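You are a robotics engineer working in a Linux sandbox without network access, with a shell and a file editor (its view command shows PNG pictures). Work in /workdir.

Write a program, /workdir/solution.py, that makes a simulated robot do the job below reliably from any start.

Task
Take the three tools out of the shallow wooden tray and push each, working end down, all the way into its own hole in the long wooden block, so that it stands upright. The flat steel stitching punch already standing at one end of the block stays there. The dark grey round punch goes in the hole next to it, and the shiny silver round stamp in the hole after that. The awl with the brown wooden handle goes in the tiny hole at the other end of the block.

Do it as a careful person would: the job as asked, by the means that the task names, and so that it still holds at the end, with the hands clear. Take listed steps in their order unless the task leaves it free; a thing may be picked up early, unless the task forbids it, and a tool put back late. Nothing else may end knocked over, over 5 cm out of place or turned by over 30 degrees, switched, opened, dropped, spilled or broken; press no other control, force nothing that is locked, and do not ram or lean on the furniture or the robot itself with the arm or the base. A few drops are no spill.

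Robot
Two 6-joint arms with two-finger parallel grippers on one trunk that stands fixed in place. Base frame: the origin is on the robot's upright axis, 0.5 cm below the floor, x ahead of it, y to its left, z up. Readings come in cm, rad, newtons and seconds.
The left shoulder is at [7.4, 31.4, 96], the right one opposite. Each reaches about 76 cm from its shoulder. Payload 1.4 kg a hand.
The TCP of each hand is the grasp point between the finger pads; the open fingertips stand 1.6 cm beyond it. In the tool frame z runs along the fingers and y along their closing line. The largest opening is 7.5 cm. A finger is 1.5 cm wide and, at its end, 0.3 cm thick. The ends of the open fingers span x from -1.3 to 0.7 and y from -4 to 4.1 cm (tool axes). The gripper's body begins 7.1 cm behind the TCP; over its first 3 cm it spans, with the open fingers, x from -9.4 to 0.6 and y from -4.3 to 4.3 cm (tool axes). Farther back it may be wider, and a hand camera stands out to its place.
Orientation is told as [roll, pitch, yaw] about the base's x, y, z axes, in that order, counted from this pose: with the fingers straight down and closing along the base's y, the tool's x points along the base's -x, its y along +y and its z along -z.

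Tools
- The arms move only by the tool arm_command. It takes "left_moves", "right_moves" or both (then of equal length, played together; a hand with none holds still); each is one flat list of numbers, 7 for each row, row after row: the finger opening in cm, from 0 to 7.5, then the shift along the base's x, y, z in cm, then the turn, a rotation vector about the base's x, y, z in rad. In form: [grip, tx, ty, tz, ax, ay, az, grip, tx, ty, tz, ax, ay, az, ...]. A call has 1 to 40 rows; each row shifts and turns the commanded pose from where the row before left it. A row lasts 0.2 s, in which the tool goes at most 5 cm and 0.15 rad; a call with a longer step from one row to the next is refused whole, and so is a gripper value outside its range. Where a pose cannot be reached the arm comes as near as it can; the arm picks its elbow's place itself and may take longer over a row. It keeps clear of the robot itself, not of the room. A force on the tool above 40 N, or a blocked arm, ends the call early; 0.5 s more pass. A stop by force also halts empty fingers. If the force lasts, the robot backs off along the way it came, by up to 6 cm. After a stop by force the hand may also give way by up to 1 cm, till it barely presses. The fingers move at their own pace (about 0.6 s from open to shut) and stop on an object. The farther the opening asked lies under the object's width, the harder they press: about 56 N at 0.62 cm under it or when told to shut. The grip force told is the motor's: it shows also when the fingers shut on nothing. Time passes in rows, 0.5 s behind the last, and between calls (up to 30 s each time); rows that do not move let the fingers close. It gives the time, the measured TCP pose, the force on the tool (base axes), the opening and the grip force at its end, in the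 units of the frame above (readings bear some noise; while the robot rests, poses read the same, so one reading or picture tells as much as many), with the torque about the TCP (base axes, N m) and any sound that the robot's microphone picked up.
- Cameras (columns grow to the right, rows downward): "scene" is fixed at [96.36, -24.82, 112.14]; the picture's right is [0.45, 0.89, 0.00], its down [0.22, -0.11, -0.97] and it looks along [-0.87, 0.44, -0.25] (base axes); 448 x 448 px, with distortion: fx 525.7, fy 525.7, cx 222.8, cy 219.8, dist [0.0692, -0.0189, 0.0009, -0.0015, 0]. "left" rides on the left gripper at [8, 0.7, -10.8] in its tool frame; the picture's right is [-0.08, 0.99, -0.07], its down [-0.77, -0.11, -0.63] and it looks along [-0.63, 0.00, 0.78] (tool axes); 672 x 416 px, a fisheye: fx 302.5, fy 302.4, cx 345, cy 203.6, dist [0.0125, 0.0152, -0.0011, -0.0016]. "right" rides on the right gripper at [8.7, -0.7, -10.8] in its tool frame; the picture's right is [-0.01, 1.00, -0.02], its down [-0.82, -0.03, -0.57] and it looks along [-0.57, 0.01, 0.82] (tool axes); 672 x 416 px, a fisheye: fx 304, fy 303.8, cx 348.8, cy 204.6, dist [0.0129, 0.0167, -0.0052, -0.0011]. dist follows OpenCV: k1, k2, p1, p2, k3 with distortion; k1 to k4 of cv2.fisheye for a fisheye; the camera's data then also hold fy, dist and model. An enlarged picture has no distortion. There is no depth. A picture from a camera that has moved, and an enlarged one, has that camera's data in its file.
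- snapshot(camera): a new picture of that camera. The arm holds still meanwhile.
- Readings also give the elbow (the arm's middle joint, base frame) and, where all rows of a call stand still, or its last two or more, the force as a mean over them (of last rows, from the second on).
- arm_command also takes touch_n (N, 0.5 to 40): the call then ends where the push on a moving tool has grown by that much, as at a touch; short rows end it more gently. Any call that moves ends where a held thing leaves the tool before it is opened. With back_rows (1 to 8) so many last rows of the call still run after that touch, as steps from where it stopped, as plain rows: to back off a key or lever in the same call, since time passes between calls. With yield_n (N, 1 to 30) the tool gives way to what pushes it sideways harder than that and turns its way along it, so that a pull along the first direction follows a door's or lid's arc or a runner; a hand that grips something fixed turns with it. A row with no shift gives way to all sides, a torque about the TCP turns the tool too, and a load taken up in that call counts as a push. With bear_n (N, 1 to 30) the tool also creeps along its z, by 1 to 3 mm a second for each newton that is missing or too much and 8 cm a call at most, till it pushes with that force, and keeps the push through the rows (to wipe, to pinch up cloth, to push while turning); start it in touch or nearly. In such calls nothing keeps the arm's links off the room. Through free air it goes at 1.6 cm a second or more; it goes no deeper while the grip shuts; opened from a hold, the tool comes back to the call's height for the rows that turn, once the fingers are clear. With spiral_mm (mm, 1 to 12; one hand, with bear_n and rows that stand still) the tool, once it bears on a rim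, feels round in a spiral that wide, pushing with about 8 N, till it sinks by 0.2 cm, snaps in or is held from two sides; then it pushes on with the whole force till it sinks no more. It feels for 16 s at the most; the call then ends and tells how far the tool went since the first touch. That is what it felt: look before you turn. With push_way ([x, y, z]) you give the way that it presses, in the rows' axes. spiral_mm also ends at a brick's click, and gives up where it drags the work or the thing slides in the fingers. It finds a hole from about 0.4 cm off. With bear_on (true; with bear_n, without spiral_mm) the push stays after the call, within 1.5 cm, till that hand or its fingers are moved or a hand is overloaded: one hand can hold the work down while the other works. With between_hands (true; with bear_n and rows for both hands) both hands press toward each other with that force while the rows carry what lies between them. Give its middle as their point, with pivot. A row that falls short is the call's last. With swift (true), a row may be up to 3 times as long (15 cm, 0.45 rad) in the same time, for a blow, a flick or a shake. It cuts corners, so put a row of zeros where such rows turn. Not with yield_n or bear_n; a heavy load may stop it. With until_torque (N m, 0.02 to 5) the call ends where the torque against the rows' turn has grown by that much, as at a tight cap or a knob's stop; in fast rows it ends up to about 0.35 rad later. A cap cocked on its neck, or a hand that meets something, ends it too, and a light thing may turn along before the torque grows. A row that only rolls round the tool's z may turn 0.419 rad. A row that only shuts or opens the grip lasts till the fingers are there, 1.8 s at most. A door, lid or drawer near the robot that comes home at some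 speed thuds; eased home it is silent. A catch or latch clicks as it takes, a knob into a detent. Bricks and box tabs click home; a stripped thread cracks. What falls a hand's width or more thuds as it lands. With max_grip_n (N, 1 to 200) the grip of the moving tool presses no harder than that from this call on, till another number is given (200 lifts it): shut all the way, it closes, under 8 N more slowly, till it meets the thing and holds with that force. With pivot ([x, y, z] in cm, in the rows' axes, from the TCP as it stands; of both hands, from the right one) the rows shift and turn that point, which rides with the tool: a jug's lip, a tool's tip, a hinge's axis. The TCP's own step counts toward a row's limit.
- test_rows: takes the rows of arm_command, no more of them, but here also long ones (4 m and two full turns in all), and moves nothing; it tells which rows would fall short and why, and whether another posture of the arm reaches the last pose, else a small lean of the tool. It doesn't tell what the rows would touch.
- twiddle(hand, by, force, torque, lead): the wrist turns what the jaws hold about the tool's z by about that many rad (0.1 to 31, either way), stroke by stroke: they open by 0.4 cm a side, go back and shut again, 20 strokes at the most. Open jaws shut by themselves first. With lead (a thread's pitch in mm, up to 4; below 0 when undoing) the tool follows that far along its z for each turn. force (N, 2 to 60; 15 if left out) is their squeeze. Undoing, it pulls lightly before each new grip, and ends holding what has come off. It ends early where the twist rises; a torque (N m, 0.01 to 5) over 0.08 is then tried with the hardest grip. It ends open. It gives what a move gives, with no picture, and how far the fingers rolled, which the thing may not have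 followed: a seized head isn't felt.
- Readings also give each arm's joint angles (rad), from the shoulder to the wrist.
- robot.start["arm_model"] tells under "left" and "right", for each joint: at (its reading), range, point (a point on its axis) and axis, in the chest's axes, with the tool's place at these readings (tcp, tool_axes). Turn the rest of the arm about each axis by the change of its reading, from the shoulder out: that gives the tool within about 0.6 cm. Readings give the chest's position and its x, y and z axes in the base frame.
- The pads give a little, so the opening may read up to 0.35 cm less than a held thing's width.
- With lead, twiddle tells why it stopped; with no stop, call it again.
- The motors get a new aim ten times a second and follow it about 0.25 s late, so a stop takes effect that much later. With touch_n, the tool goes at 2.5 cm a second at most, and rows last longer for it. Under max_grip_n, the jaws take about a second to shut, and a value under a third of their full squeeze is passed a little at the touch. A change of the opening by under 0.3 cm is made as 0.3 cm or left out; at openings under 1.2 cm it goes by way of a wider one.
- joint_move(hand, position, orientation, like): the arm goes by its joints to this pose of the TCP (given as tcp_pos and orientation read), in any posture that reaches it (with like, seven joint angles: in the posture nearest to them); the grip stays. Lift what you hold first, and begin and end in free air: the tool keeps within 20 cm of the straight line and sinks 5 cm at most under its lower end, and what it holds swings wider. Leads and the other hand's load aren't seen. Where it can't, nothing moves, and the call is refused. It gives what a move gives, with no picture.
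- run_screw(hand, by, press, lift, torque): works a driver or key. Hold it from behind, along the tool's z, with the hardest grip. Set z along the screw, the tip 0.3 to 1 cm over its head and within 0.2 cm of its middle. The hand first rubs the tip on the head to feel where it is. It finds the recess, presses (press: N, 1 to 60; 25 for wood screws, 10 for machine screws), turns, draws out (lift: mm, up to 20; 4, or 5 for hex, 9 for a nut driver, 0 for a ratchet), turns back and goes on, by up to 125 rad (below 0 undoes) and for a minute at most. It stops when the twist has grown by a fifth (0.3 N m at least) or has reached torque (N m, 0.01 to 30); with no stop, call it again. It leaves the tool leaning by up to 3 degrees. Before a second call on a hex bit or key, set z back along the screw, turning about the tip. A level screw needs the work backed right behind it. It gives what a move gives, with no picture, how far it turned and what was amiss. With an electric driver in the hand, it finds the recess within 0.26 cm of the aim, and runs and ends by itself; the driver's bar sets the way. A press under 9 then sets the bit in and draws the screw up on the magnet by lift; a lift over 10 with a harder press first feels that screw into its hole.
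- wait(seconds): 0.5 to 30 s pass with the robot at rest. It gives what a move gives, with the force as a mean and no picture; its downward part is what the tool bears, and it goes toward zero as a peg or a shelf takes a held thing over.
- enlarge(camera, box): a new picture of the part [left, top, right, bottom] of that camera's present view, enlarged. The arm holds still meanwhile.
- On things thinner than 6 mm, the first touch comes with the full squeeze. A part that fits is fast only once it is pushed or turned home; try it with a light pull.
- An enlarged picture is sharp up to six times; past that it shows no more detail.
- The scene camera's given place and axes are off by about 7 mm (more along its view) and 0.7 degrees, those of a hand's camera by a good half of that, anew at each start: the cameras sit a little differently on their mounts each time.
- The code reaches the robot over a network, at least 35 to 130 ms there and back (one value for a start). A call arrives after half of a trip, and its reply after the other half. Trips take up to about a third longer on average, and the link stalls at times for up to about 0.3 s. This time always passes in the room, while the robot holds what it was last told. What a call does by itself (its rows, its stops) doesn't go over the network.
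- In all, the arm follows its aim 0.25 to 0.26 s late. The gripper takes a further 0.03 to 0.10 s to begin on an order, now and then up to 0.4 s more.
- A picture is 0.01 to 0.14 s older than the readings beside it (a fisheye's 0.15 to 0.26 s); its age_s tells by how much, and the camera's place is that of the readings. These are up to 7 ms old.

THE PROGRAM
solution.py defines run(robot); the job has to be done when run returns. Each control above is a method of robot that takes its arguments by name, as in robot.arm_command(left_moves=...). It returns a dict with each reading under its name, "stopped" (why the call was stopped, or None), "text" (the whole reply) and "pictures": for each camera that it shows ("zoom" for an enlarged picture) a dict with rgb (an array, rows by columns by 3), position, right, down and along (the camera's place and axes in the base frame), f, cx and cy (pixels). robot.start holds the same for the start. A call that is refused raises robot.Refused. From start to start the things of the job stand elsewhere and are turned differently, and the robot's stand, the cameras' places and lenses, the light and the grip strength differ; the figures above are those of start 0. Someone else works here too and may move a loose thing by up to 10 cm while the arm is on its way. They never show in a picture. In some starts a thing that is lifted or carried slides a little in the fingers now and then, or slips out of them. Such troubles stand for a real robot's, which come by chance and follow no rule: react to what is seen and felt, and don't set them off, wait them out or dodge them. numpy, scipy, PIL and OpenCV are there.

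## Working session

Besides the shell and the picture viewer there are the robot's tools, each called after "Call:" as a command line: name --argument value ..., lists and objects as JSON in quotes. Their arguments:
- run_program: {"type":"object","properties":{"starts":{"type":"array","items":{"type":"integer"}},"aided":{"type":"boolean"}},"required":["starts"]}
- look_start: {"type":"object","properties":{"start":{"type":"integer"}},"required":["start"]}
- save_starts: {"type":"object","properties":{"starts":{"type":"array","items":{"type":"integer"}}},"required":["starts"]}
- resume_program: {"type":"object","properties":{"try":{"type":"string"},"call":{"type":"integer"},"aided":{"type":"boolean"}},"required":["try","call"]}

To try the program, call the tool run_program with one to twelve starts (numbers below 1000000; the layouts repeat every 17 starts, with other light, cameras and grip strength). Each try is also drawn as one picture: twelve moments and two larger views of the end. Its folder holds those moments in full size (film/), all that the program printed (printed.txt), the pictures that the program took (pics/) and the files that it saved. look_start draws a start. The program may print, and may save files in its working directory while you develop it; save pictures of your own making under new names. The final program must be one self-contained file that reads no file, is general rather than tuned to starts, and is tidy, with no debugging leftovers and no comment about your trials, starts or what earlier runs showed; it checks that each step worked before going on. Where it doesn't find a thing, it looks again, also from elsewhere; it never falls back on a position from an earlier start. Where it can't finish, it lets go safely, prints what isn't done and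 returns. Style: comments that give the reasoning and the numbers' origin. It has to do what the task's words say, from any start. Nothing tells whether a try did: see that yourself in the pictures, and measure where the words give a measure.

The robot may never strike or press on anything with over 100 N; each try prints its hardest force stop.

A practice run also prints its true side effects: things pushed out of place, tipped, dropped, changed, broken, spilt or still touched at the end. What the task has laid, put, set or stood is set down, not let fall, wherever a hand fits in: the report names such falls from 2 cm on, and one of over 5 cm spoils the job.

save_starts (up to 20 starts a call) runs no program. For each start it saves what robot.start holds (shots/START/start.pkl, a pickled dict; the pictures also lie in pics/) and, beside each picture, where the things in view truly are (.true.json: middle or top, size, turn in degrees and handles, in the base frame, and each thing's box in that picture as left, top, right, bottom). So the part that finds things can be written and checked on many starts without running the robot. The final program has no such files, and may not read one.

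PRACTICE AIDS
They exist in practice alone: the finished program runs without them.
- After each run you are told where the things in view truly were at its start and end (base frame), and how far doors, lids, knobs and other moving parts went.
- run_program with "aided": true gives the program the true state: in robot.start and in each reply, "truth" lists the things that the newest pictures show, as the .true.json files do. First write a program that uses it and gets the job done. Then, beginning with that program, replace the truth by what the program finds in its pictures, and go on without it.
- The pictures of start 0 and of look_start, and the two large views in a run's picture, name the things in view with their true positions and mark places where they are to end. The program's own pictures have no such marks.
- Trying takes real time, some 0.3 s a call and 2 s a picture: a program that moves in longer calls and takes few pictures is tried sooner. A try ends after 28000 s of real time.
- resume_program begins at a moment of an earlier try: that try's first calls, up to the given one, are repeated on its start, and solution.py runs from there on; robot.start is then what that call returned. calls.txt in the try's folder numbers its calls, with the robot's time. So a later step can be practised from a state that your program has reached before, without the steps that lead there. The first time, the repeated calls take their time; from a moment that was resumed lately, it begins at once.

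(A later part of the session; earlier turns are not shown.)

```bash
cd /workdir && sed -n 341,650p src/e_job.py
```

```text
        poses, costs = [], []
        for *offset, bearing, dip in itertools.product(
                (0, -4), (0, -6, 6), (15, 18, 22), range(0, 360, 15), (-15, 0, 15, 30)):
            way = np.cos(dip * DEG) * heading(bearing * DEG) - np.sin(dip * DEG) * UP
            poses.append((spot + offset + way * tool.length / 2, frame(-way, UP)))
            costs.append(0.005 * np.abs(offset) @ [1, 0.5, 1])
        tips, axes = stacked(poses)
        stack = np.repeat(tips[:, None], len(SPINS), 1), axes[:, None] @ SPINS
        gives, takes = compose(stack, inverse(giver.held)), compose(stack, inverse(taken))
        rooms = [np.minimum(arm.room(hands), arm.room(backed(hands, back)))
                 for arm, hands, back in ((giver, gives, [0, 0, -5]), (taker, takes, STAND_OFF))]
        ways = [0.02 * np.abs(arm.joints(hands) - arm.joints(arm.pose)).sum(-1)
                for arm, hands in ((giver, gives), (taker, takes))]
        room = np.where(apart > 0.4, np.minimum(rooms[0][:, :, None], rooms[1][:, None]), 0)
        cost = (self.varied(costs)[:, None, None] + ways[0][:, :, None] + ways[1][:, None]
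                - 0.15 * np.minimum(apart, 1.8))
        for i, g, t in zip(*np.unravel_index(ranked(room.ravel(), cost.ravel())[:3000], room.shape)):
            give, take = (gives[0][i, g], gives[1][i, g]), (takes[0][i, t], takes[1][i, t])
            one = giver.balls(give)
            two = np.vstack([taker.balls(pose, opening) for pose in (take, backed(take, STAND_OFF))])
            forearm, bulky = one[one[:, 3] > 4], two[two[:, 3] > 3]
            if self.gap_to_things(np.vstack([one, two])) > 3.5 and gap_between(forearm, bulky) > 3:
                log('  handover', tips[i], axes[i][:, 0], room[i, g, t], apart[g, t], (t - g) % 24, giver.joints(give), taker.joints(take))
                return give, take
        return None

    def hand_over(self, giver):
        """Pass a tool that is held at the front into the grip for its hole; pass any
        other into a grip at the front, from which it can come back."""
        taker, tool = giver.other, giver.tool
        station, slants = tool.front_grip, np.array([220, 200, 240, 330, 310]) * DEG
        if giver.station() < (tool.front_grip + tool.rear_grip) / 2:
            station, slants = tool.rear_grip, self.slants(taker, tool)
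        opening = 2 * tool.radius(station) + 2.6
        plans = ((slant, self.plan_handover(giver, in_hand(station, slant), opening)) for slant in slants)
        slant, plan = next((pair for pair in plans if pair[1]), (None, None))
        if not plan:
            self.lay_down(giver)
            raise Trouble(f"the hands cannot pass the {tool.name} as it was held")
        give, take = plan
        if gap_between(giver.balls(give), taker.balls()) < 6:
            self.rest(taker)
        self.travel(giver, give)
        offered = compose(giver.pose, giver.held)
        pose = self.measure(taker, tool, [offered, tool.reversed(offered)], backed(take, 1.2 * STAND_OFF), 5.5)[1]
        if pose[1][:, 0] @ offered[1][:, 0] < 0:
            raise Trouble(f"the {tool.name} seems to be held the wrong way round")
        taker.opening = opening
        for share in (0.5, 0.0):
            axes = rot(turn_between(compose(take, in_hand(station, slant))[1][:, 0], pose[1][:, 0])) @ take[1]
            take = tool.at(pose, station) - axes @ PAD, axes
            taker.exit = backed(take, STAND_OFF)
            taker.straight(backed(take, share * STAND_OFF), 1.2)
            if share:
                pose = self.glance(taker, tool, pose)
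        # A round handle that is not held by its widest part would squirt out: be strict at first.
        if not taker.take(tool, pose, station, 0.21 + 0.04 * giver.failures):
            raise Trouble(f"the {taker.name} hand got no firm hold of the {tool.name}")
        taker.exit, giver.exit = None, backed(giver.pose, [0, 0, -5])
        giver.release(tool)
        giver.leave()

    # -------------------------------------------------------------- inserting

    def upright(self, tool, height, bearing):
        """The tool's pose with its working end so high over its hole."""
        return placed(self.block, Block.PLACES[tool.hole]) + height * UP, frame(UP, heading(bearing + np.pi / 2))

    def facing(self):
        """The bearing in which the robot looks across the block."""
        side = self.block[1][:, 1]
        return azimuth(side if side[0] > 0 else -side)

    def plan_insertion(self, arm, tool, held):
        """The merit and the bearing of the best way to put in a tool held so, if any.
        The hand comes across the block, so that its body stays off the other tools."""
        turns = np.arange(-60, 61, 5) * DEG
        low, high = ([compose(self.upright(tool, height, self.facing() + turn), inverse(centred(held)))
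                      for turn in turns] for height in (-Block.DEPTH - 0.5, 6))
        room, cost = np.minimum(arm.room(stacked(low)), arm.room(stacked(high))), 0.12 * np.abs(turns)
        body = arm.hand_balls(2 * tool.radius(tool.rear_grip))
        for i in ranked(room, cost):
            if self.gap_to_things(balls(placed(low[i], body[:, :3]), body[:, 3])) > 0.2:
                return min(room[i], 0.3) - cost[i], self.facing() + turns[i]
        return None

    def slants(self, arm, tool):
        """The slants in which this arm can hold a tool to put it in, the best first. At 55
        degrees its camera sees the tool from the side, and the holes below it."""
        plans = {slant: self.plan_insertion(arm, tool, in_hand(tool.rear_grip, slant))
                 for slant in np.arange(35, 61, 5) * DEG}
        return sorted(filter(plans.get, plans), key=lambda slant: 0.25 * abs(slant - 55 * DEG) - plans[slant][0])

    def post_observer(self, arm, target, bearing):
        """Bring the free hand's camera to look at the target from some 50 degrees
        beside the other's: far enough off for that hand to move."""
        side = -np.sign(arm.base[1])
        options = list(itertools.product(range(30, 91, 5), range(20, 46, 5), range(24, 53, 4)))
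        poses = [arm.viewpoint(target, bearing + side * turn * DEG, dip * DEG, far) for turn, dip, far in options]
        costs = [0.012 * (abs(turn - 50) + abs(dip - 30) + far) for turn, dip, far in options]
        fixed = arm.other.balls()
        for i in ranked(arm.room(stacked(poses)), self.varied(costs)):
            own = arm.balls(poses[i], 7.5)
            if self.gap_to_things(own) > 3 and gap_between(own, fixed) > 8:
                log('  observer', options[i])
                arm.opening = 7.5
                return self.travel(arm, poses[i])
        raise Trouble("the free hand finds no place to watch from")

    def sight(self, placer, tool, reach):
        """A tool's pose over or in its hole, in the block's frame, from both hands'
        cameras. Each picture shows the holes too, so the arms' errors drop out."""
        hole, views = Block.PLACES[tool.hole], {}
        for arm in (placer, placer.other):
            # The first picture takes in all four holes, lest one be taken for the next.
            around, spread, count = (self.links[arm], 2, 3) if arm in self.links else (self.block, 6, 4)
            views[arm] = arm.look(placed(around, [*Block.PLACES[:count], hole + 10 * UP]), spread)
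            angles = azimuth(around[1][:, 0]) + np.arange(-12, 13, 2) * DEG
            support, self.links[arm] = find_block(views[arm], around[0], 1.5 * spread, angles)
            log('    block', arm.name, support, self.links[arm][0] - around[0])
            if support < 0.62:
                show(views[arm], (BLOCK, self.links[arm], Block.EXACT))
                raise Trouble("the block is no longer where it was seen")
            self.note_block(placer, self.links[placer])
        if placer.tool:
            pose = compose(inverse(self.links[placer]), compose(placer.pose, placer.held))
            hidden, slide = (0.3 - pose[0][2], 0.0) if pose[0][2] < -0.5 else (0.0, reach)
        else:       # somewhere between home and the block's top
            pose, hidden, slide = (hole - 2 * UP, frame(UP, heading(0))), Block.DEPTH + 0.3, 2.5
        # The block hides the sunk part; a finger hides the rear from the other hand.
        sights = [(view, self.links[arm], (hidden, placer.station() - 1.5 if arm.other.tool else tool.length))
                  for arm, view in views.items()]
        guess = pose  # DEV
        pose = locate(tool, pose, sights, reach, slide)
        pose = fit(tool, pose, sights, 0.05, 0.01, (1.5, 1, 1))
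        log('sight', pose[0] - hole, pose[1][:, 0], [round(v.support(tool, compose(l, pose), p), 2) for v, l, p in sights], 'moved', pose[0] - guess[0], truly(self.robot, tool))
        for v, l, p in sights: show(v, (tool, compose(l, pose), p), (BLOCK, l, Block.EXACT))  # DEV
        if min(backing(tool, pose, [one]) for one in sights) < 0.4:
            raise Trouble(f"the {tool.name} is not to be seen at its hole")
        if placer.tool:
            held = compose(inverse(placer.pose), compose(self.links[placer], pose))
            log('    pad', placed(inverse(held), PAD))
            if np.linalg.norm(placed(inverse(held), PAD)[1:]) > 1.5:
                raise Trouble(f"what looked like the {tool.name} is not between the fingers")
            placer.held = held
        return pose

    def steered(self, arm, pose, height):
        """The hand's pose that brings the tool from this pose in the block's frame
        upright over or into its hole."""
        hand = compose(inverse(self.links[arm]), arm.pose)
        goal = turned_about(hand, pose[0], turn_between(pose[1][:, 0], UP))
        shift = goal[0] - hand[0] + Block.PLACES[arm.tool.hole] + height * UP - pose[0]
        return arm.pose[0] + self.block[1] @ shift, self.links[arm][1] @ goal[1]

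    def enter(self, arm):
        """Bring the working end into its hole, and tell the tool's pose.

        The joints have up to 0.5 cm of play, the stamp 0.13 cm in its hole. So each
        correction goes round by the same point above and beside its goal: the play is
        then taken up as it was before, and as it will be on the way down."""
        tool = arm.tool
        for tries in range(14):
            pose = self.sight(arm, tool, 1.2 if tries else 2.2)
            *aside, height = pose[0] - Block.PLACES[tool.hole]
            if height < -0.35 and np.hypot(*aside) < 0.8:
                return pose
            if np.hypot(*aside) > 4:
                raise Trouble(f"the {tool.name} is far from its hole")
            if 0.15 < height < 1.2 and np.abs(aside).max() < 0.1 + 0.01 * tries:
                log('  steer', -1)
                arm.straight(shifted(arm.pose, -(height + 1.2) * UP), 0.5, pressing=True)
            else:
                log('  steer', 1)
                goal = self.steered(arm, pose, 0.6)
                above, arm.exit = shifted(backed(goal, [0, 1, 0]), 1.6 * UP), shifted(goal, 3.5 * UP)
                arm.follow(np.vstack([arm.line(arm.pose, above, 0.8), arm.line(above, goal, 0.5)]))
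        raise Trouble(f"the {tool.name} does not go into its hole")

    def push_home(self, arm):
        pose = self.enter(arm)
        for beyond in (0.8, 1.6, 2.6):
            arm.straight(self.steered(arm, pose, -Block.DEPTH - beyond), 0.5, pressing=True)
            log('  steer', -4, self.robot.last[arm.name + '_wrist_force'])
            pose = self.sight(arm, arm.tool, 1.2)
            if is_home(arm.tool, pose):
                return arm.straight(arm.pose)       # ease off, or the hand springs as it opens
        raise Trouble(f"the {arm.tool.name} does not go all the way in")

    def insert(self, arm):
        tool = arm.tool
        self.rest(arm.other)
        next(self.block_views())        # it may have been moved meanwhile
        plan = self.plan_insertion(arm, tool, arm.held)
        if not plan:
            raise Trouble("the block has been moved out of this hand's reach")
        log('  insertion', arm.name, plan[0], (plan[1] - self.facing()) / DEG, arm.station())
        self.travel(arm, compose(self.upright(tool, 3.5, plan[1]), inverse(centred(arm.held))))
        self.post_observer(arm.other, self.upright(tool, 3, 0)[0], plan[1])
        self.links, self.hint = {}, self.upright(tool, 0, 0)[0]
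        try:
            self.push_home(arm)
        except Slipped as slip:     # it may well have slipped into the hole
            print(slip)
        grasp, arm.exit = arm.pose, shifted(backed(arm.pose, [0, 0, -3]), 3 * UP)
        arm.release(tool)
        arm.leave()
        pose = self.sight(arm, tool, 2.2)
        if is_home(tool, pose):
            return self.standing.add(tool)
        # It stands, but not as it should: take it again.
        pose, arm.exit = compose(self.links[arm], pose), shifted(arm.pose, UP)
        arm.straight((tool.at(pose, tool.rear_grip) - grasp[1] @ PAD, grasp[1]), 0.8)
        if arm.take(tool, pose, tool.rear_grip):
            arm.exit = shifted(arm.pose, 6 * UP)
        raise Trouble(f"the {tool.name} was not home in its hole")

    def inspect(self):
        """Forget those tools that none of three views shows standing in their holes."""
        unseen = set(self.standing)
        for view, link in itertools.islice(self.block_views((45,)), 3 if unseen else 0):
            for tool in list(unseen):
                sights = [(view, link, (Block.DEPTH + 0.3, tool.length))]
                pose = Block.PLACES[tool.hole] - Block.DEPTH * UP, frame(UP, heading(0))
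                pose = locate(tool, pose, sights, 1.5, 1.0)
                log('  inspect', tool.name, backing(tool, pose, sights), pose[0] - Block.PLACES[tool.hole], pose[1][:, 0])
                show(view, (tool, compose(link, pose), sights[0][2]))
                if backing(tool, pose, sights) > 0.5:
                    unseen.remove(tool)
            if not unseen:
                break
        self.standing -= unseen

    # ------------------------------------------------------------- all of it

    def step(self, tool):
        """The next step for a tool, by where it is now."""
        for arm in sorted(self.arms, key=lambda arm: bool(arm.tool)):
            arm.leave()
        holder = next((arm for arm in self.arms if arm.tool), None)
        if not self.block:
            next(self.block_views())
        elif not holder:
            self.pick(tool)
        elif holder.failures > 3:       # another grip may do better
            self.lay_down(holder)
        elif holder.station() > tool.rear_grip - 2 and self.plan_insertion(holder, tool, holder.held):
            self.insert(holder)
        else:
            self.hand_over(holder)

    def stand(self, tool):
        """Bring one tool into its hole, going on from wherever a step went wrong."""
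        self.setbacks, self.hint, self.bed, self.mirages = 0, self.tray, None, []
        while tool not in self.standing and self.setbacks < 12:
            try:
                self.step(tool)
            except Trouble as trouble:
                print(trouble)
                log('TROUBLE', self.robot.n, self.robot.last['time_s'], trouble)
                self.setbacks += 1
                for arm in self.arms:
                    arm.failures += 1
                if isinstance(trouble, Slipped):
                    self.hint = trouble.place
                if isinstance(trouble, Hopeless):
                    break
        for arm in self.arms:
            arm.leave()
        for arm in self.arms:
            if arm.tool:
                self.lay_down(arm)

    def do(self):
        for arm in self.arms:
            self.calibrate(arm)
        for _ in range(2):
            for tool in TOOLS:      # the awl first, as its blade may lie across the others
                log('=====', tool.name, self.robot.last['time_s'])
                self.stand(tool)
            self.inspect()
            if len(self.standing) == len(TOOLS):
                break
        for arm in self.arms:
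            self.rest(arm)


def is_home(tool, pose):
    """Whether a tool in this pose in the block's frame stands on the bottom of its hole."""
    *aside, height = pose[0] - Block.PLACES[tool.hole]
    return np.abs(aside).max() < 0.8 and height < 0.3 - Block.DEPTH and pose[1][2, 0] > np.cos(12 * DEG)


def run(robot):
    robot = Rec(robot)  # DEV
    job = Job(robot)
    try:
        job.do()
    except Trouble as trouble:
        print(trouble)
    for tool in TOOLS:
        if tool not in job.standing:
            print(f"Not done: the {tool.name} is not in its hole.")
    log('END', robot.last['time_s'], [t.name for t in job.standing])
```

Call:
run_program --starts '[111,117,110,115,109,112]'

```text
start 111: the program ran to its end; ended at 457 s after 197 calls; force stops 0; side effects: none; picture: runs/017_start111/film.png
truly, at the start (base frame, cm): round hole punch middle [45.2, 4.9, 80.4], turned -105.0 degrees; round hole punch hole top [46.4, -24.2, 80.1], turned -73.0 degrees; star stamp middle [43.7, -0.9, 80.4], turned -104.0 degrees; star stamp hole top [47.8, -28.7, 80.1], turned -73.0 degrees; scratch awl middle [43.8, -4.6, 81.1], turned 21.0 degrees; awl hole top [49.2, -33.3, 80.1], turned -73.0 degrees; stitching punch middle [44.9, -19.6, 85.6], turned 107.0 degrees; tool block middle [47.1, -26.5, 81.3], turned -73.0 degrees; finished work tray middle [44.8, -1.4, 80.5], turned -105.0 degrees; thread burner middle [55.4, -49.4, 80.1], turned -20.0 degrees; thread burner button middle [56.7, -49.8, 81.0], slid to -0.0 (shut 0.0, open 0.2); waxed thread middle [65.0, -37.6, 79.7]; punching pad middle [70.2, 36.8, 82.8], turned -92.0 degrees; leather key fob holder middle [68.0, -28.6, 80.5], turned -147.0 degrees; granite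 slab middle [70.2, 36.8, 80.9], turned -89.0 degrees; bone folder middle [67.3, -13.9, 79.6], turned -24.0 degrees
truly, at the end (base frame, cm): round hole punch middle [46.5, -24.2, 85.1], turned -117.0 degrees; round hole punch hole top [46.4, -24.2, 80.1], turned -73.0 degrees; star stamp middle [48.0, -28.8, 85.3], turned 162.0 degrees; star stamp hole top [47.8, -28.7, 80.1], turned -73.0 degrees; scratch awl middle [49.7, -33.4, 85.8], turned 89.0 degrees; awl hole top [49.3, -33.3, 80.1], turned -73.0 degrees; stitching punch middle [45.0, -19.6, 85.6], turned 107.0 degrees; tool block middle [47.1, -26.5, 81.3], turned -73.0 degrees; thread burner middle [55.4, -49.4, 80.1], turned -20.0 degrees; thread burner button middle [56.7, -49.8, 81.0], slid to -0.0 (shut 0.0, open 0.2); spare harness needle middle [55.6, -22.4, 79.3], turned -117.0 degrees; spare harness needle middle [57.9, -23.8, 79.3], turned -83.0 degrees; waxed thread middle [65.0, -37.6, 79.7]; harness needle middle [65.6, -39.0, 79.4], turned 46.0 degrees; car key fob unlock button middle [66.3, -28.8, 80.9], slid to -0.0 (shut 0.0, open 0.1); car key fob lock button middle [67.0, -30.0, 80.9], slid to -0.0 (shut 0.0, open 0.1)
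truly, parts that move: thread burner button slides from 0 (shut) to 2 (open) mm: -0 at the start, -0 to -0 on the way, -0 at the end; car key fob unlock button slides from 0 (shut) to 1 (open) mm: -0 at the start, -0 to -0 on the way, -0 at the end; car key fob lock button slides from 0 (shut) to 1 (open) mm: -0 at the start, -0 to -0 on the way, -0 at the end; clamp screw turns from 0 (shut) to 720 (open) degrees: 0 at the start, 0 to 0 on the way, 0 at the end; clamp jaw slides from 0 (shut) to 8 (open) mm: 0 at the start, 0 to 0 on the way, 0 at the end; pliers handle turns from 11 (shut) to 0 (open) degrees: 11 at the start, 11 to 11 on the way, 11 at the end
the round stamp has slipped out of the fingers

start 117: the program ran to its end; ended at 425 s after 178 calls; force stops 0; side effects: none; picture: runs/017_start117/film.png
truly, at the start (base frame, cm): round hole punch middle [47.1, 4.7, 80.8], turned -101.0 degrees; round hole punch hole top [51.3, -26.7, 80.5], turned -67.0 degrees; star stamp middle [46.1, -1.2, 80.8], turned -101.0 degrees; star stamp hole top [53.2, -31.1, 80.5], turned -67.0 degrees; scratch awl middle [46.4, -4.8, 81.5], turned 25.0 degrees; awl hole top [55.0, -35.5, 80.5], turned -67.0 degrees; stitching punch middle [49.5, -22.3, 86.0], turned 127.0 degrees; tool block middle [52.2, -28.9, 81.7], turned -67.0 degrees; finished work tray middle [47.1, -1.6, 80.9], turned -101.0 degrees; waxed thread middle [67.3, -30.7, 79.9]; leather offcut middle [65.9, 26.1, 79.8], turned 4.0 degrees; clamp jaw middle [65.8, 17.6, 88.3], slid to 0.0 (shut 0.0, open 0.8); punching pad middle [69.7, 45.5, 83.2], turned -88.0 degrees; granite slab middle [69.7, 45.5, 81.2], turned -85.0 degrees
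truly, at the end (base frame, cm): round hole punch middle [51.5, -26.6, 85.5], turned -117.0 degrees; round hole punch hole top [51.3, -26.7, 80.5], turned -67.0 degrees; star stamp middle [53.3, -31.0, 85.7], turned -124.0 degrees; star stamp hole top [53.2, -31.1, 80.5], turned -67.0 degrees; scratch awl middle [55.2, -35.4, 86.2], turned 87.0 degrees; awl hole top [55.0, -35.5, 80.5], turned -67.0 degrees; stitching punch middle [49.5, -22.2, 86.0], turned 127.0 degrees; tool block middle [52.3, -28.9, 81.7], turned -67.0 degrees; clamp jaw middle [65.8, 17.6, 88.3], slid to 0.0 (shut 0.0, open 0.8); waxed thread middle [67.3, -30.7, 79.9]; leather offcut middle [65.9, 26.1, 79.8], turned 4.0 degrees; finished work tray middle [46.6, -1.5, 80.9], turned -100.0 degrees; harness needle middle [69.5, -30.1, 79.7], turned 54.0 degrees; punching pad middle [69.7, 45.5, 83.2], turned -88.0 degrees; spare harness needle middle [57.8, -7.3, 79.7], turned -73.0 degrees; spare harness needle middle [62.0, -11.0, 79.7], turned -96.0 degrees
truly, parts that move: clamp jaw slides from 0 (shut) to 8 (open) mm: 0 at the start, 0 to 0 on the way, 0 at the end; clamp screw turns from 0 (shut) to 720 (open) degrees: 0 at the start, 0 to 0 on the way, 0 at the end; car key fob unlock button slides from 0 (shut) to 1 (open) mm: -0 at the start, -0 to -0 on the way, -0 at the end; car key fob lock button slides from 0 (shut) to 1 (open) mm: -0 at the start, -0 to -0 on the way, -0 at the end; thread burner button slides from 0 (shut) to 2 (open) mm: -0 at the start, -0 to -0 on the way, -0 at the end; pliers handle turns from 11 (shut) to 0 (open) degrees: 11 at the start, 11 to 11 on the way, 11 at the end

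start 110: the program ran to its end; ended at 679 s after 272 calls; force stops 0; side effects: none; picture: runs/017_start110/film.png
truly, at the start (base frame, cm): round hole punch middle [50.5, 1.6, 81.3], turned -77.0 degrees; round hole punch hole top [50.5, -26.4, 81.0], turned -77.0 degrees; star stamp middle [51.9, -3.8, 81.3], turned -77.0 degrees; star stamp hole top [51.6, -31.1, 81.0], turned -77.0 degrees; scratch awl middle [53.0, -6.3, 82.0], turned 147.0 degrees; awl hole top [52.7, -35.8, 81.0], turned -77.0 degrees; stitching punch middle [49.3, -21.8, 86.5], turned 103.0 degrees; tool block middle [51.0, -28.8, 82.2], turned -77.0 degrees; finished work tray middle [52.5, -3.0, 81.4], turned -77.0 degrees; waxed thread middle [62.9, -42.1, 80.3]
truly, at the end (base frame, cm): round hole punch middle [49.3, -29.1, 86.0], turned -74.0 degrees; round hole punch hole top [49.1, -29.0, 81.0], turned -71.0 degrees; star stamp middle [50.9, -33.6, 86.3], turned -18.0 degrees; star stamp hole top [50.7, -33.6, 81.0], turned -71.0 degrees; scratch awl middle [52.7, -38.3, 86.7], turned 122.0 degrees; awl hole top [52.2, -38.1, 81.0], turned -71.0 degrees; stitching punch middle [47.3, -25.2, 86.6], turned 110.0 degrees; tool block middle [49.9, -31.3, 82.2], turned -71.0 degrees; spare harness needle middle [62.5, -29.6, 80.3], turned -149.0 degrees; waxed thread middle [62.9, -42.1, 80.3]; spare harness needle middle [62.4, -28.7, 80.3], turned -134.0 degrees; spare harness needle middle [60.5, -21.7, 80.3], turned -118.0 degrees; broken needle point middle [63.9, -24.8, 80.3], turned -49.0 degrees; car key fob unlock button middle [69.7, -34.8, 81.8], slid to -0.0 (shut 0.0, open 0.1); car key fob lock button middle [70.3, -36.0, 81.8], slid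 to -0.0 (shut 0.0, open 0.1); thread burner middle [59.0, -64.1, 81.1], turned -119.0 degrees
truly, parts that move: thread burner button slides from 0 (shut) to 2 (open) mm: -0 at the start, -0 to -0 on the way, -0 at the end; car key fob unlock button slides from 0 (shut) to 1 (open) mm: -0 at the start, -0 to -0 on the way, -0 at the end; car key fob lock button slides from 0 (shut) to 1 (open) mm: -0 at the start, -0 to -0 on the way, -0 at the end; clamp screw turns from 0 (shut) to 720 (open) degrees: 0 at the start, 0 to 0 on the way, 0 at the end; clamp jaw slides from 0 (shut) to 8 (open) mm: 0 at the start, 0 to 0 on the way, 0 at the end
the awl is not where it was expected
the awl is not where it was expected
the round stamp is no longer where it was seen
the right arm was stopped on its way
the right arm was stopped on its way
the right arm was stopped on its way

start 115: the program ran to its end; ended at 422 s after 184 calls; force stops 0; side effects: none; picture: runs/017_start115/film.png
truly, at the start (base frame, cm): round hole punch middle [41.2, 37.7, 82.1], turned -72.0 degrees; round hole punch hole top [48.0, 7.2, 81.8], turned -89.0 degrees; star stamp middle [43.1, 31.8, 82.1], turned -72.0 degrees; star stamp hole top [48.1, 2.4, 81.8], turned -89.0 degrees; scratch awl middle [45.1, 28.6, 82.8], turned -174.0 degrees; awl hole top [48.1, -2.4, 81.8], turned -89.0 degrees; stitching punch middle [47.9, 12.0, 87.3], turned -75.0 degrees; finished work tray middle [44.2, 32.0, 82.3], turned -72.0 degrees; waxed thread middle [65.9, -25.0, 81.0]; thread burner middle [65.7, -42.2, 81.8], turned -73.0 degrees; tool block middle [48.0, 4.8, 83.0], turned -89.0 degrees; leather key fob holder middle [70.7, -17.7, 82.2], turned -142.0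 degrees; pliers handle middle [75.7, -29.9, 81.5], turned to 11.0 degrees (shut 11.0, open 0.0); clamp jaw middle [64.1, 19.8, 89.6], slid to 0.0 (shut 0.0, open 0.8); needle-nose pliers middle [78.1, -30.6, 81.5], turned 55.0 degrees; clamp screw middle [64.7, 12.0, 89.5], turned to 0.0 degrees (shut 0.0, open 720.0)
truly, at the end (base frame, cm): round hole punch middle [48.1, 7.3, 86.8], turned 50.0 degrees; round hole punch hole top [48.0, 7.2, 81.8], turned -89.0 degrees; star stamp middle [48.2, 2.6, 87.0], turned 40.0 degrees; star stamp hole top [48.1, 2.4, 81.8], turned -89.0 degrees; scratch awl middle [48.4, -2.8, 87.5], turned 119.0 degrees; awl hole top [48.2, -2.4, 81.8], turned -89.0 degrees; stitching punch middle [47.9, 12.0, 87.3], turned -75.0 degrees; finished work tray middle [44.2, 32.0, 82.3], turned -72.0 degrees; clamp jaw middle [64.1, 19.8, 89.6], slid to 0.0 (shut 0.0, open 0.8); thread burner middle [65.7, -42.2, 81.8], turned -73.0 degrees; spare harness needle middle [60.1, -15.4, 81.1], turned -59.0 degrees; tool block middle [48.0, 4.8, 83.0], turned -89.0 degrees; waxed thread middle [65.9, -25.0, 81.0]; leather offcut middle [66.9, 29.9, 81.1], turned 87.0 degrees; spare harness needle middle [60.9, -13.7, 81.1], turned -46.0 degrees; spare harness needle middle [58.0, -10.0, 81.1], turned -71.0 degrees
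truly, parts that move: pliers handle turns from 11 (shut) to 0 (open) degrees: 11 at the start, 11 to 11 on the way, 11 at the end; clamp jaw slides from 0 (shut) to 8 (open) mm: 0 at the start, 0 to 0 on the way, 0 at the end; clamp screw turns from 0 (shut) to 720 (open) degrees: 0 at the start, 0 to 0 on the way, 0 at the end; thread burner button slides from 0 (shut) to 2 (open) mm: -0 at the start, -0 to -0 on the way, -0 at the end; car key fob unlock button slides from 0 (shut) to 1 (open) mm: -0 at the start, -0 to -0 on the way, -0 at the end; car key fob lock button slides from 0 (shut) to 1 (open) mm: -0 at the start, -0 to -0 on the way, -0 at the end

start 109: the program ran to its end; ended at 534 s after 225 calls; force stops 0; side effects: none; picture: runs/017_start109/film.png
truly, at the start (base frame, cm): round hole punch middle [41.1, 15.2, 80.9], turned -92.0 degrees; round hole punch hole top [41.4, -15.1, 80.6], turned -99.0 degrees; star stamp middle [40.8, 9.0, 80.9], turned -92.0 degrees; star stamp hole top [40.6, -19.9, 80.6], turned -99.0 degrees; scratch awl middle [41.7, 5.4, 81.6], turned 166.0 degrees; awl hole top [39.9, -24.6, 80.6], turned -99.0 degrees; stitching punch middle [42.1, -10.4, 86.1], turned 71.0 degrees; tool block middle [41.0, -17.5, 81.8], turned -99.0 degrees; spare harness needle middle [51.7, -20.9, 79.9], turned -87.0 degrees; spare harness needle middle [51.7, -26.7, 79.9], turned -51.0 degrees; finished work tray middle [42.0, 8.9, 81.1], turned -92.0 degrees; broken needle point middle [56.1, -20.5, 79.9], turned -105.0 degrees; clamp screw middle [63.2, -1.3, 88.3], turned to 0.0 degrees (shut 0.0, open 720.0); opened needle packet middle [61.4, -8.9, 79.9], its own corners [[58.0, -5.4, 79.8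], [58.2, -12.6, 79.8], [64.8, -12.4, 79.8], [64.6, -5.2, 79.8]], 100% lying open; bone folder middle [64.6, -17.0, 80.1], turned -30.0 degrees; clamp jaw middle [63.9, 6.4, 88.5], slid to 0.0 (shut 0.0, open 0.8)
truly, at the end (base frame, cm): round hole punch middle [41.5, -15.1, 85.6], turned -6.0 degrees; round hole punch hole top [41.4, -15.1, 80.6], turned -99.0 degrees; star stamp middle [40.7, -20.0, 85.9], turned 25.0 degrees; star stamp hole top [40.6, -19.9, 80.6], turned -99.0 degrees; scratch awl middle [40.1, -24.7, 86.4], turned 78.0 degrees; awl hole top [39.9, -24.6, 80.6], turned -99.0 degrees; stitching punch middle [42.1, -10.4, 86.1], turned 71.0 degrees; tool block middle [41.0, -17.5, 81.8], turned -99.0 degrees; spare harness needle middle [51.7, -26.7, 79.9], turned -51.0 degrees; waxed thread middle [55.3, -40.8, 79.9]; spare harness needle middle [51.7, -20.9, 79.9], turned -87.0 degrees; car key fob unlock button middle [62.1, -31.8, 81.4], slid to -0.0 (shut 0.0, open 0.1); finished work tray middle [41.9, 8.9, 81.1], turned -92.0 degrees; broken needle point middle [56.1, -20.5, 79.9], turned -105.0 degrees; thread burner middle [59.2, -51.9, 80.7], turned -29.0 degrees; spare harness needle middle [58.7, -24.3, 79.9], turned -62.0 degrees
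truly, parts that move: clamp screw turns from 0 (shut) to 720 (open) degrees: 0 at the start, 0 to 0 on the way, 0 at the end; clamp jaw slides from 0 (shut) to 8 (open) mm: 0 at the start, 0 to 0 on the way, 0 at the end; pliers handle turns from 11 (shut) to 0 (open) degrees: 11 at the start, 11 to 11 on the way, 11 at the end; car key fob unlock button slides from 0 (shut) to 1 (open) mm: -0 at the start, -0 to -0 on the way, -0 at the end; car key fob lock button slides from 0 (shut) to 1 (open) mm: -0 at the start, -0 to -0 on the way, -0 at the end; red key loop rivet slides from 0 (shut) to 2 (open) mm: -0 at the start, -0 to -0 on the way, -0 at the end; red key loop ring turns from -140 (shut) to 140 (open) degrees: -0 at the start, -0 to -0 on the way, -0 at the end
the right hand got no firm hold of the round stamp
the round punch has slipped out of the fingers
the round punch has slipped out of the fingers
the right arm was stopped on its way

start 112: the program ran to its end; ended at 417 s after 182 calls; force stops 0; side effects: none; picture: runs/017_start112/film.png
truly, at the start (base frame, cm): round hole punch middle [50.4, 27.8, 81.3], turned -103.0 degrees; round hole punch hole top [53.1, -3.5, 80.9], turned -102.0 degrees; star stamp middle [49.0, 21.8, 81.3], turned -103.0 degrees; star stamp hole top [52.1, -8.2, 80.9], turned -102.0 degrees; scratch awl middle [49.1, 18.0, 82.0], turned 155.0 degrees; awl hole top [51.1, -12.9, 80.9], turned -102.0 degrees; stitching punch middle [54.1, 1.2, 86.5], turned -102.0 degrees; tool block middle [52.6, -5.9, 82.2], turned -102.0 degrees; finished work tray middle [50.1, 21.4, 81.5], turned -103.0 degrees; clamp screw middle [68.6, -3.7, 88.7], turned to 0.0 degrees (shut 0.0, open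 720.0)
truly, at the end (base frame, cm): round hole punch middle [53.3, -3.4, 86.0], turned 52.0 degrees; round hole punch hole top [53.1, -3.5, 80.9], turned -102.0 degrees; star stamp middle [52.3, -8.2, 86.2], turned 2.0 degrees; star stamp hole top [52.1, -8.2, 80.9], turned -102.0 degrees; scratch awl middle [51.3, -13.4, 86.7], turned 135.0 degrees; awl hole top [51.2, -12.9, 80.9], turned -102.0 degrees; stitching punch middle [54.1, 1.2, 86.5], turned -102.0 degrees; finished work tray middle [50.0, 21.4, 81.5], turned -103.0 degrees; spare harness needle middle [62.1, -24.7, 80.2], turned -58.0 degrees; waxed thread middle [64.1, -42.5, 80.3]; spare harness needle middle [64.6, -29.1, 80.2], turned -90.0 degrees; tool block middle [52.6, -5.9, 82.2], turned -102.0 degrees; car key fob unlock button middle [69.1, -34.1, 81.8], slid to -0.0 (shut 0.0, open 0.1); broken needle point middle [65.6, -21.4, 80.2], turned -118.0 degrees; thread burner middle [62.8, -57.6, 81.0], turned -81.0 degrees; spare harness needle middle [67.8, -27.1, 80.2], turned -115.0 degrees
truly, parts that move: clamp screw turns from 0 (shut) to 720 (open) degrees: 0 at the start, 0 to 0 on the way, 0 at the end; car key fob unlock button slides from 0 (shut) to 1 (open) mm: -0 at the start, -0 to -0 on the way, -0 at the end; clamp jaw slides from 0 (shut) to 8 (open) mm: 0 at the start, 0 to 0 on the way, 0 at the end; red key loop ring turns from -140 (shut) to 140 (open) degrees: -0 at the start, -0 to -0 on the way, -0 at the end; red key loop rivet slides from 0 (shut) to 2 (open) mm: 0 at the start, 0 to 0 on the way, 0 at the end
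```

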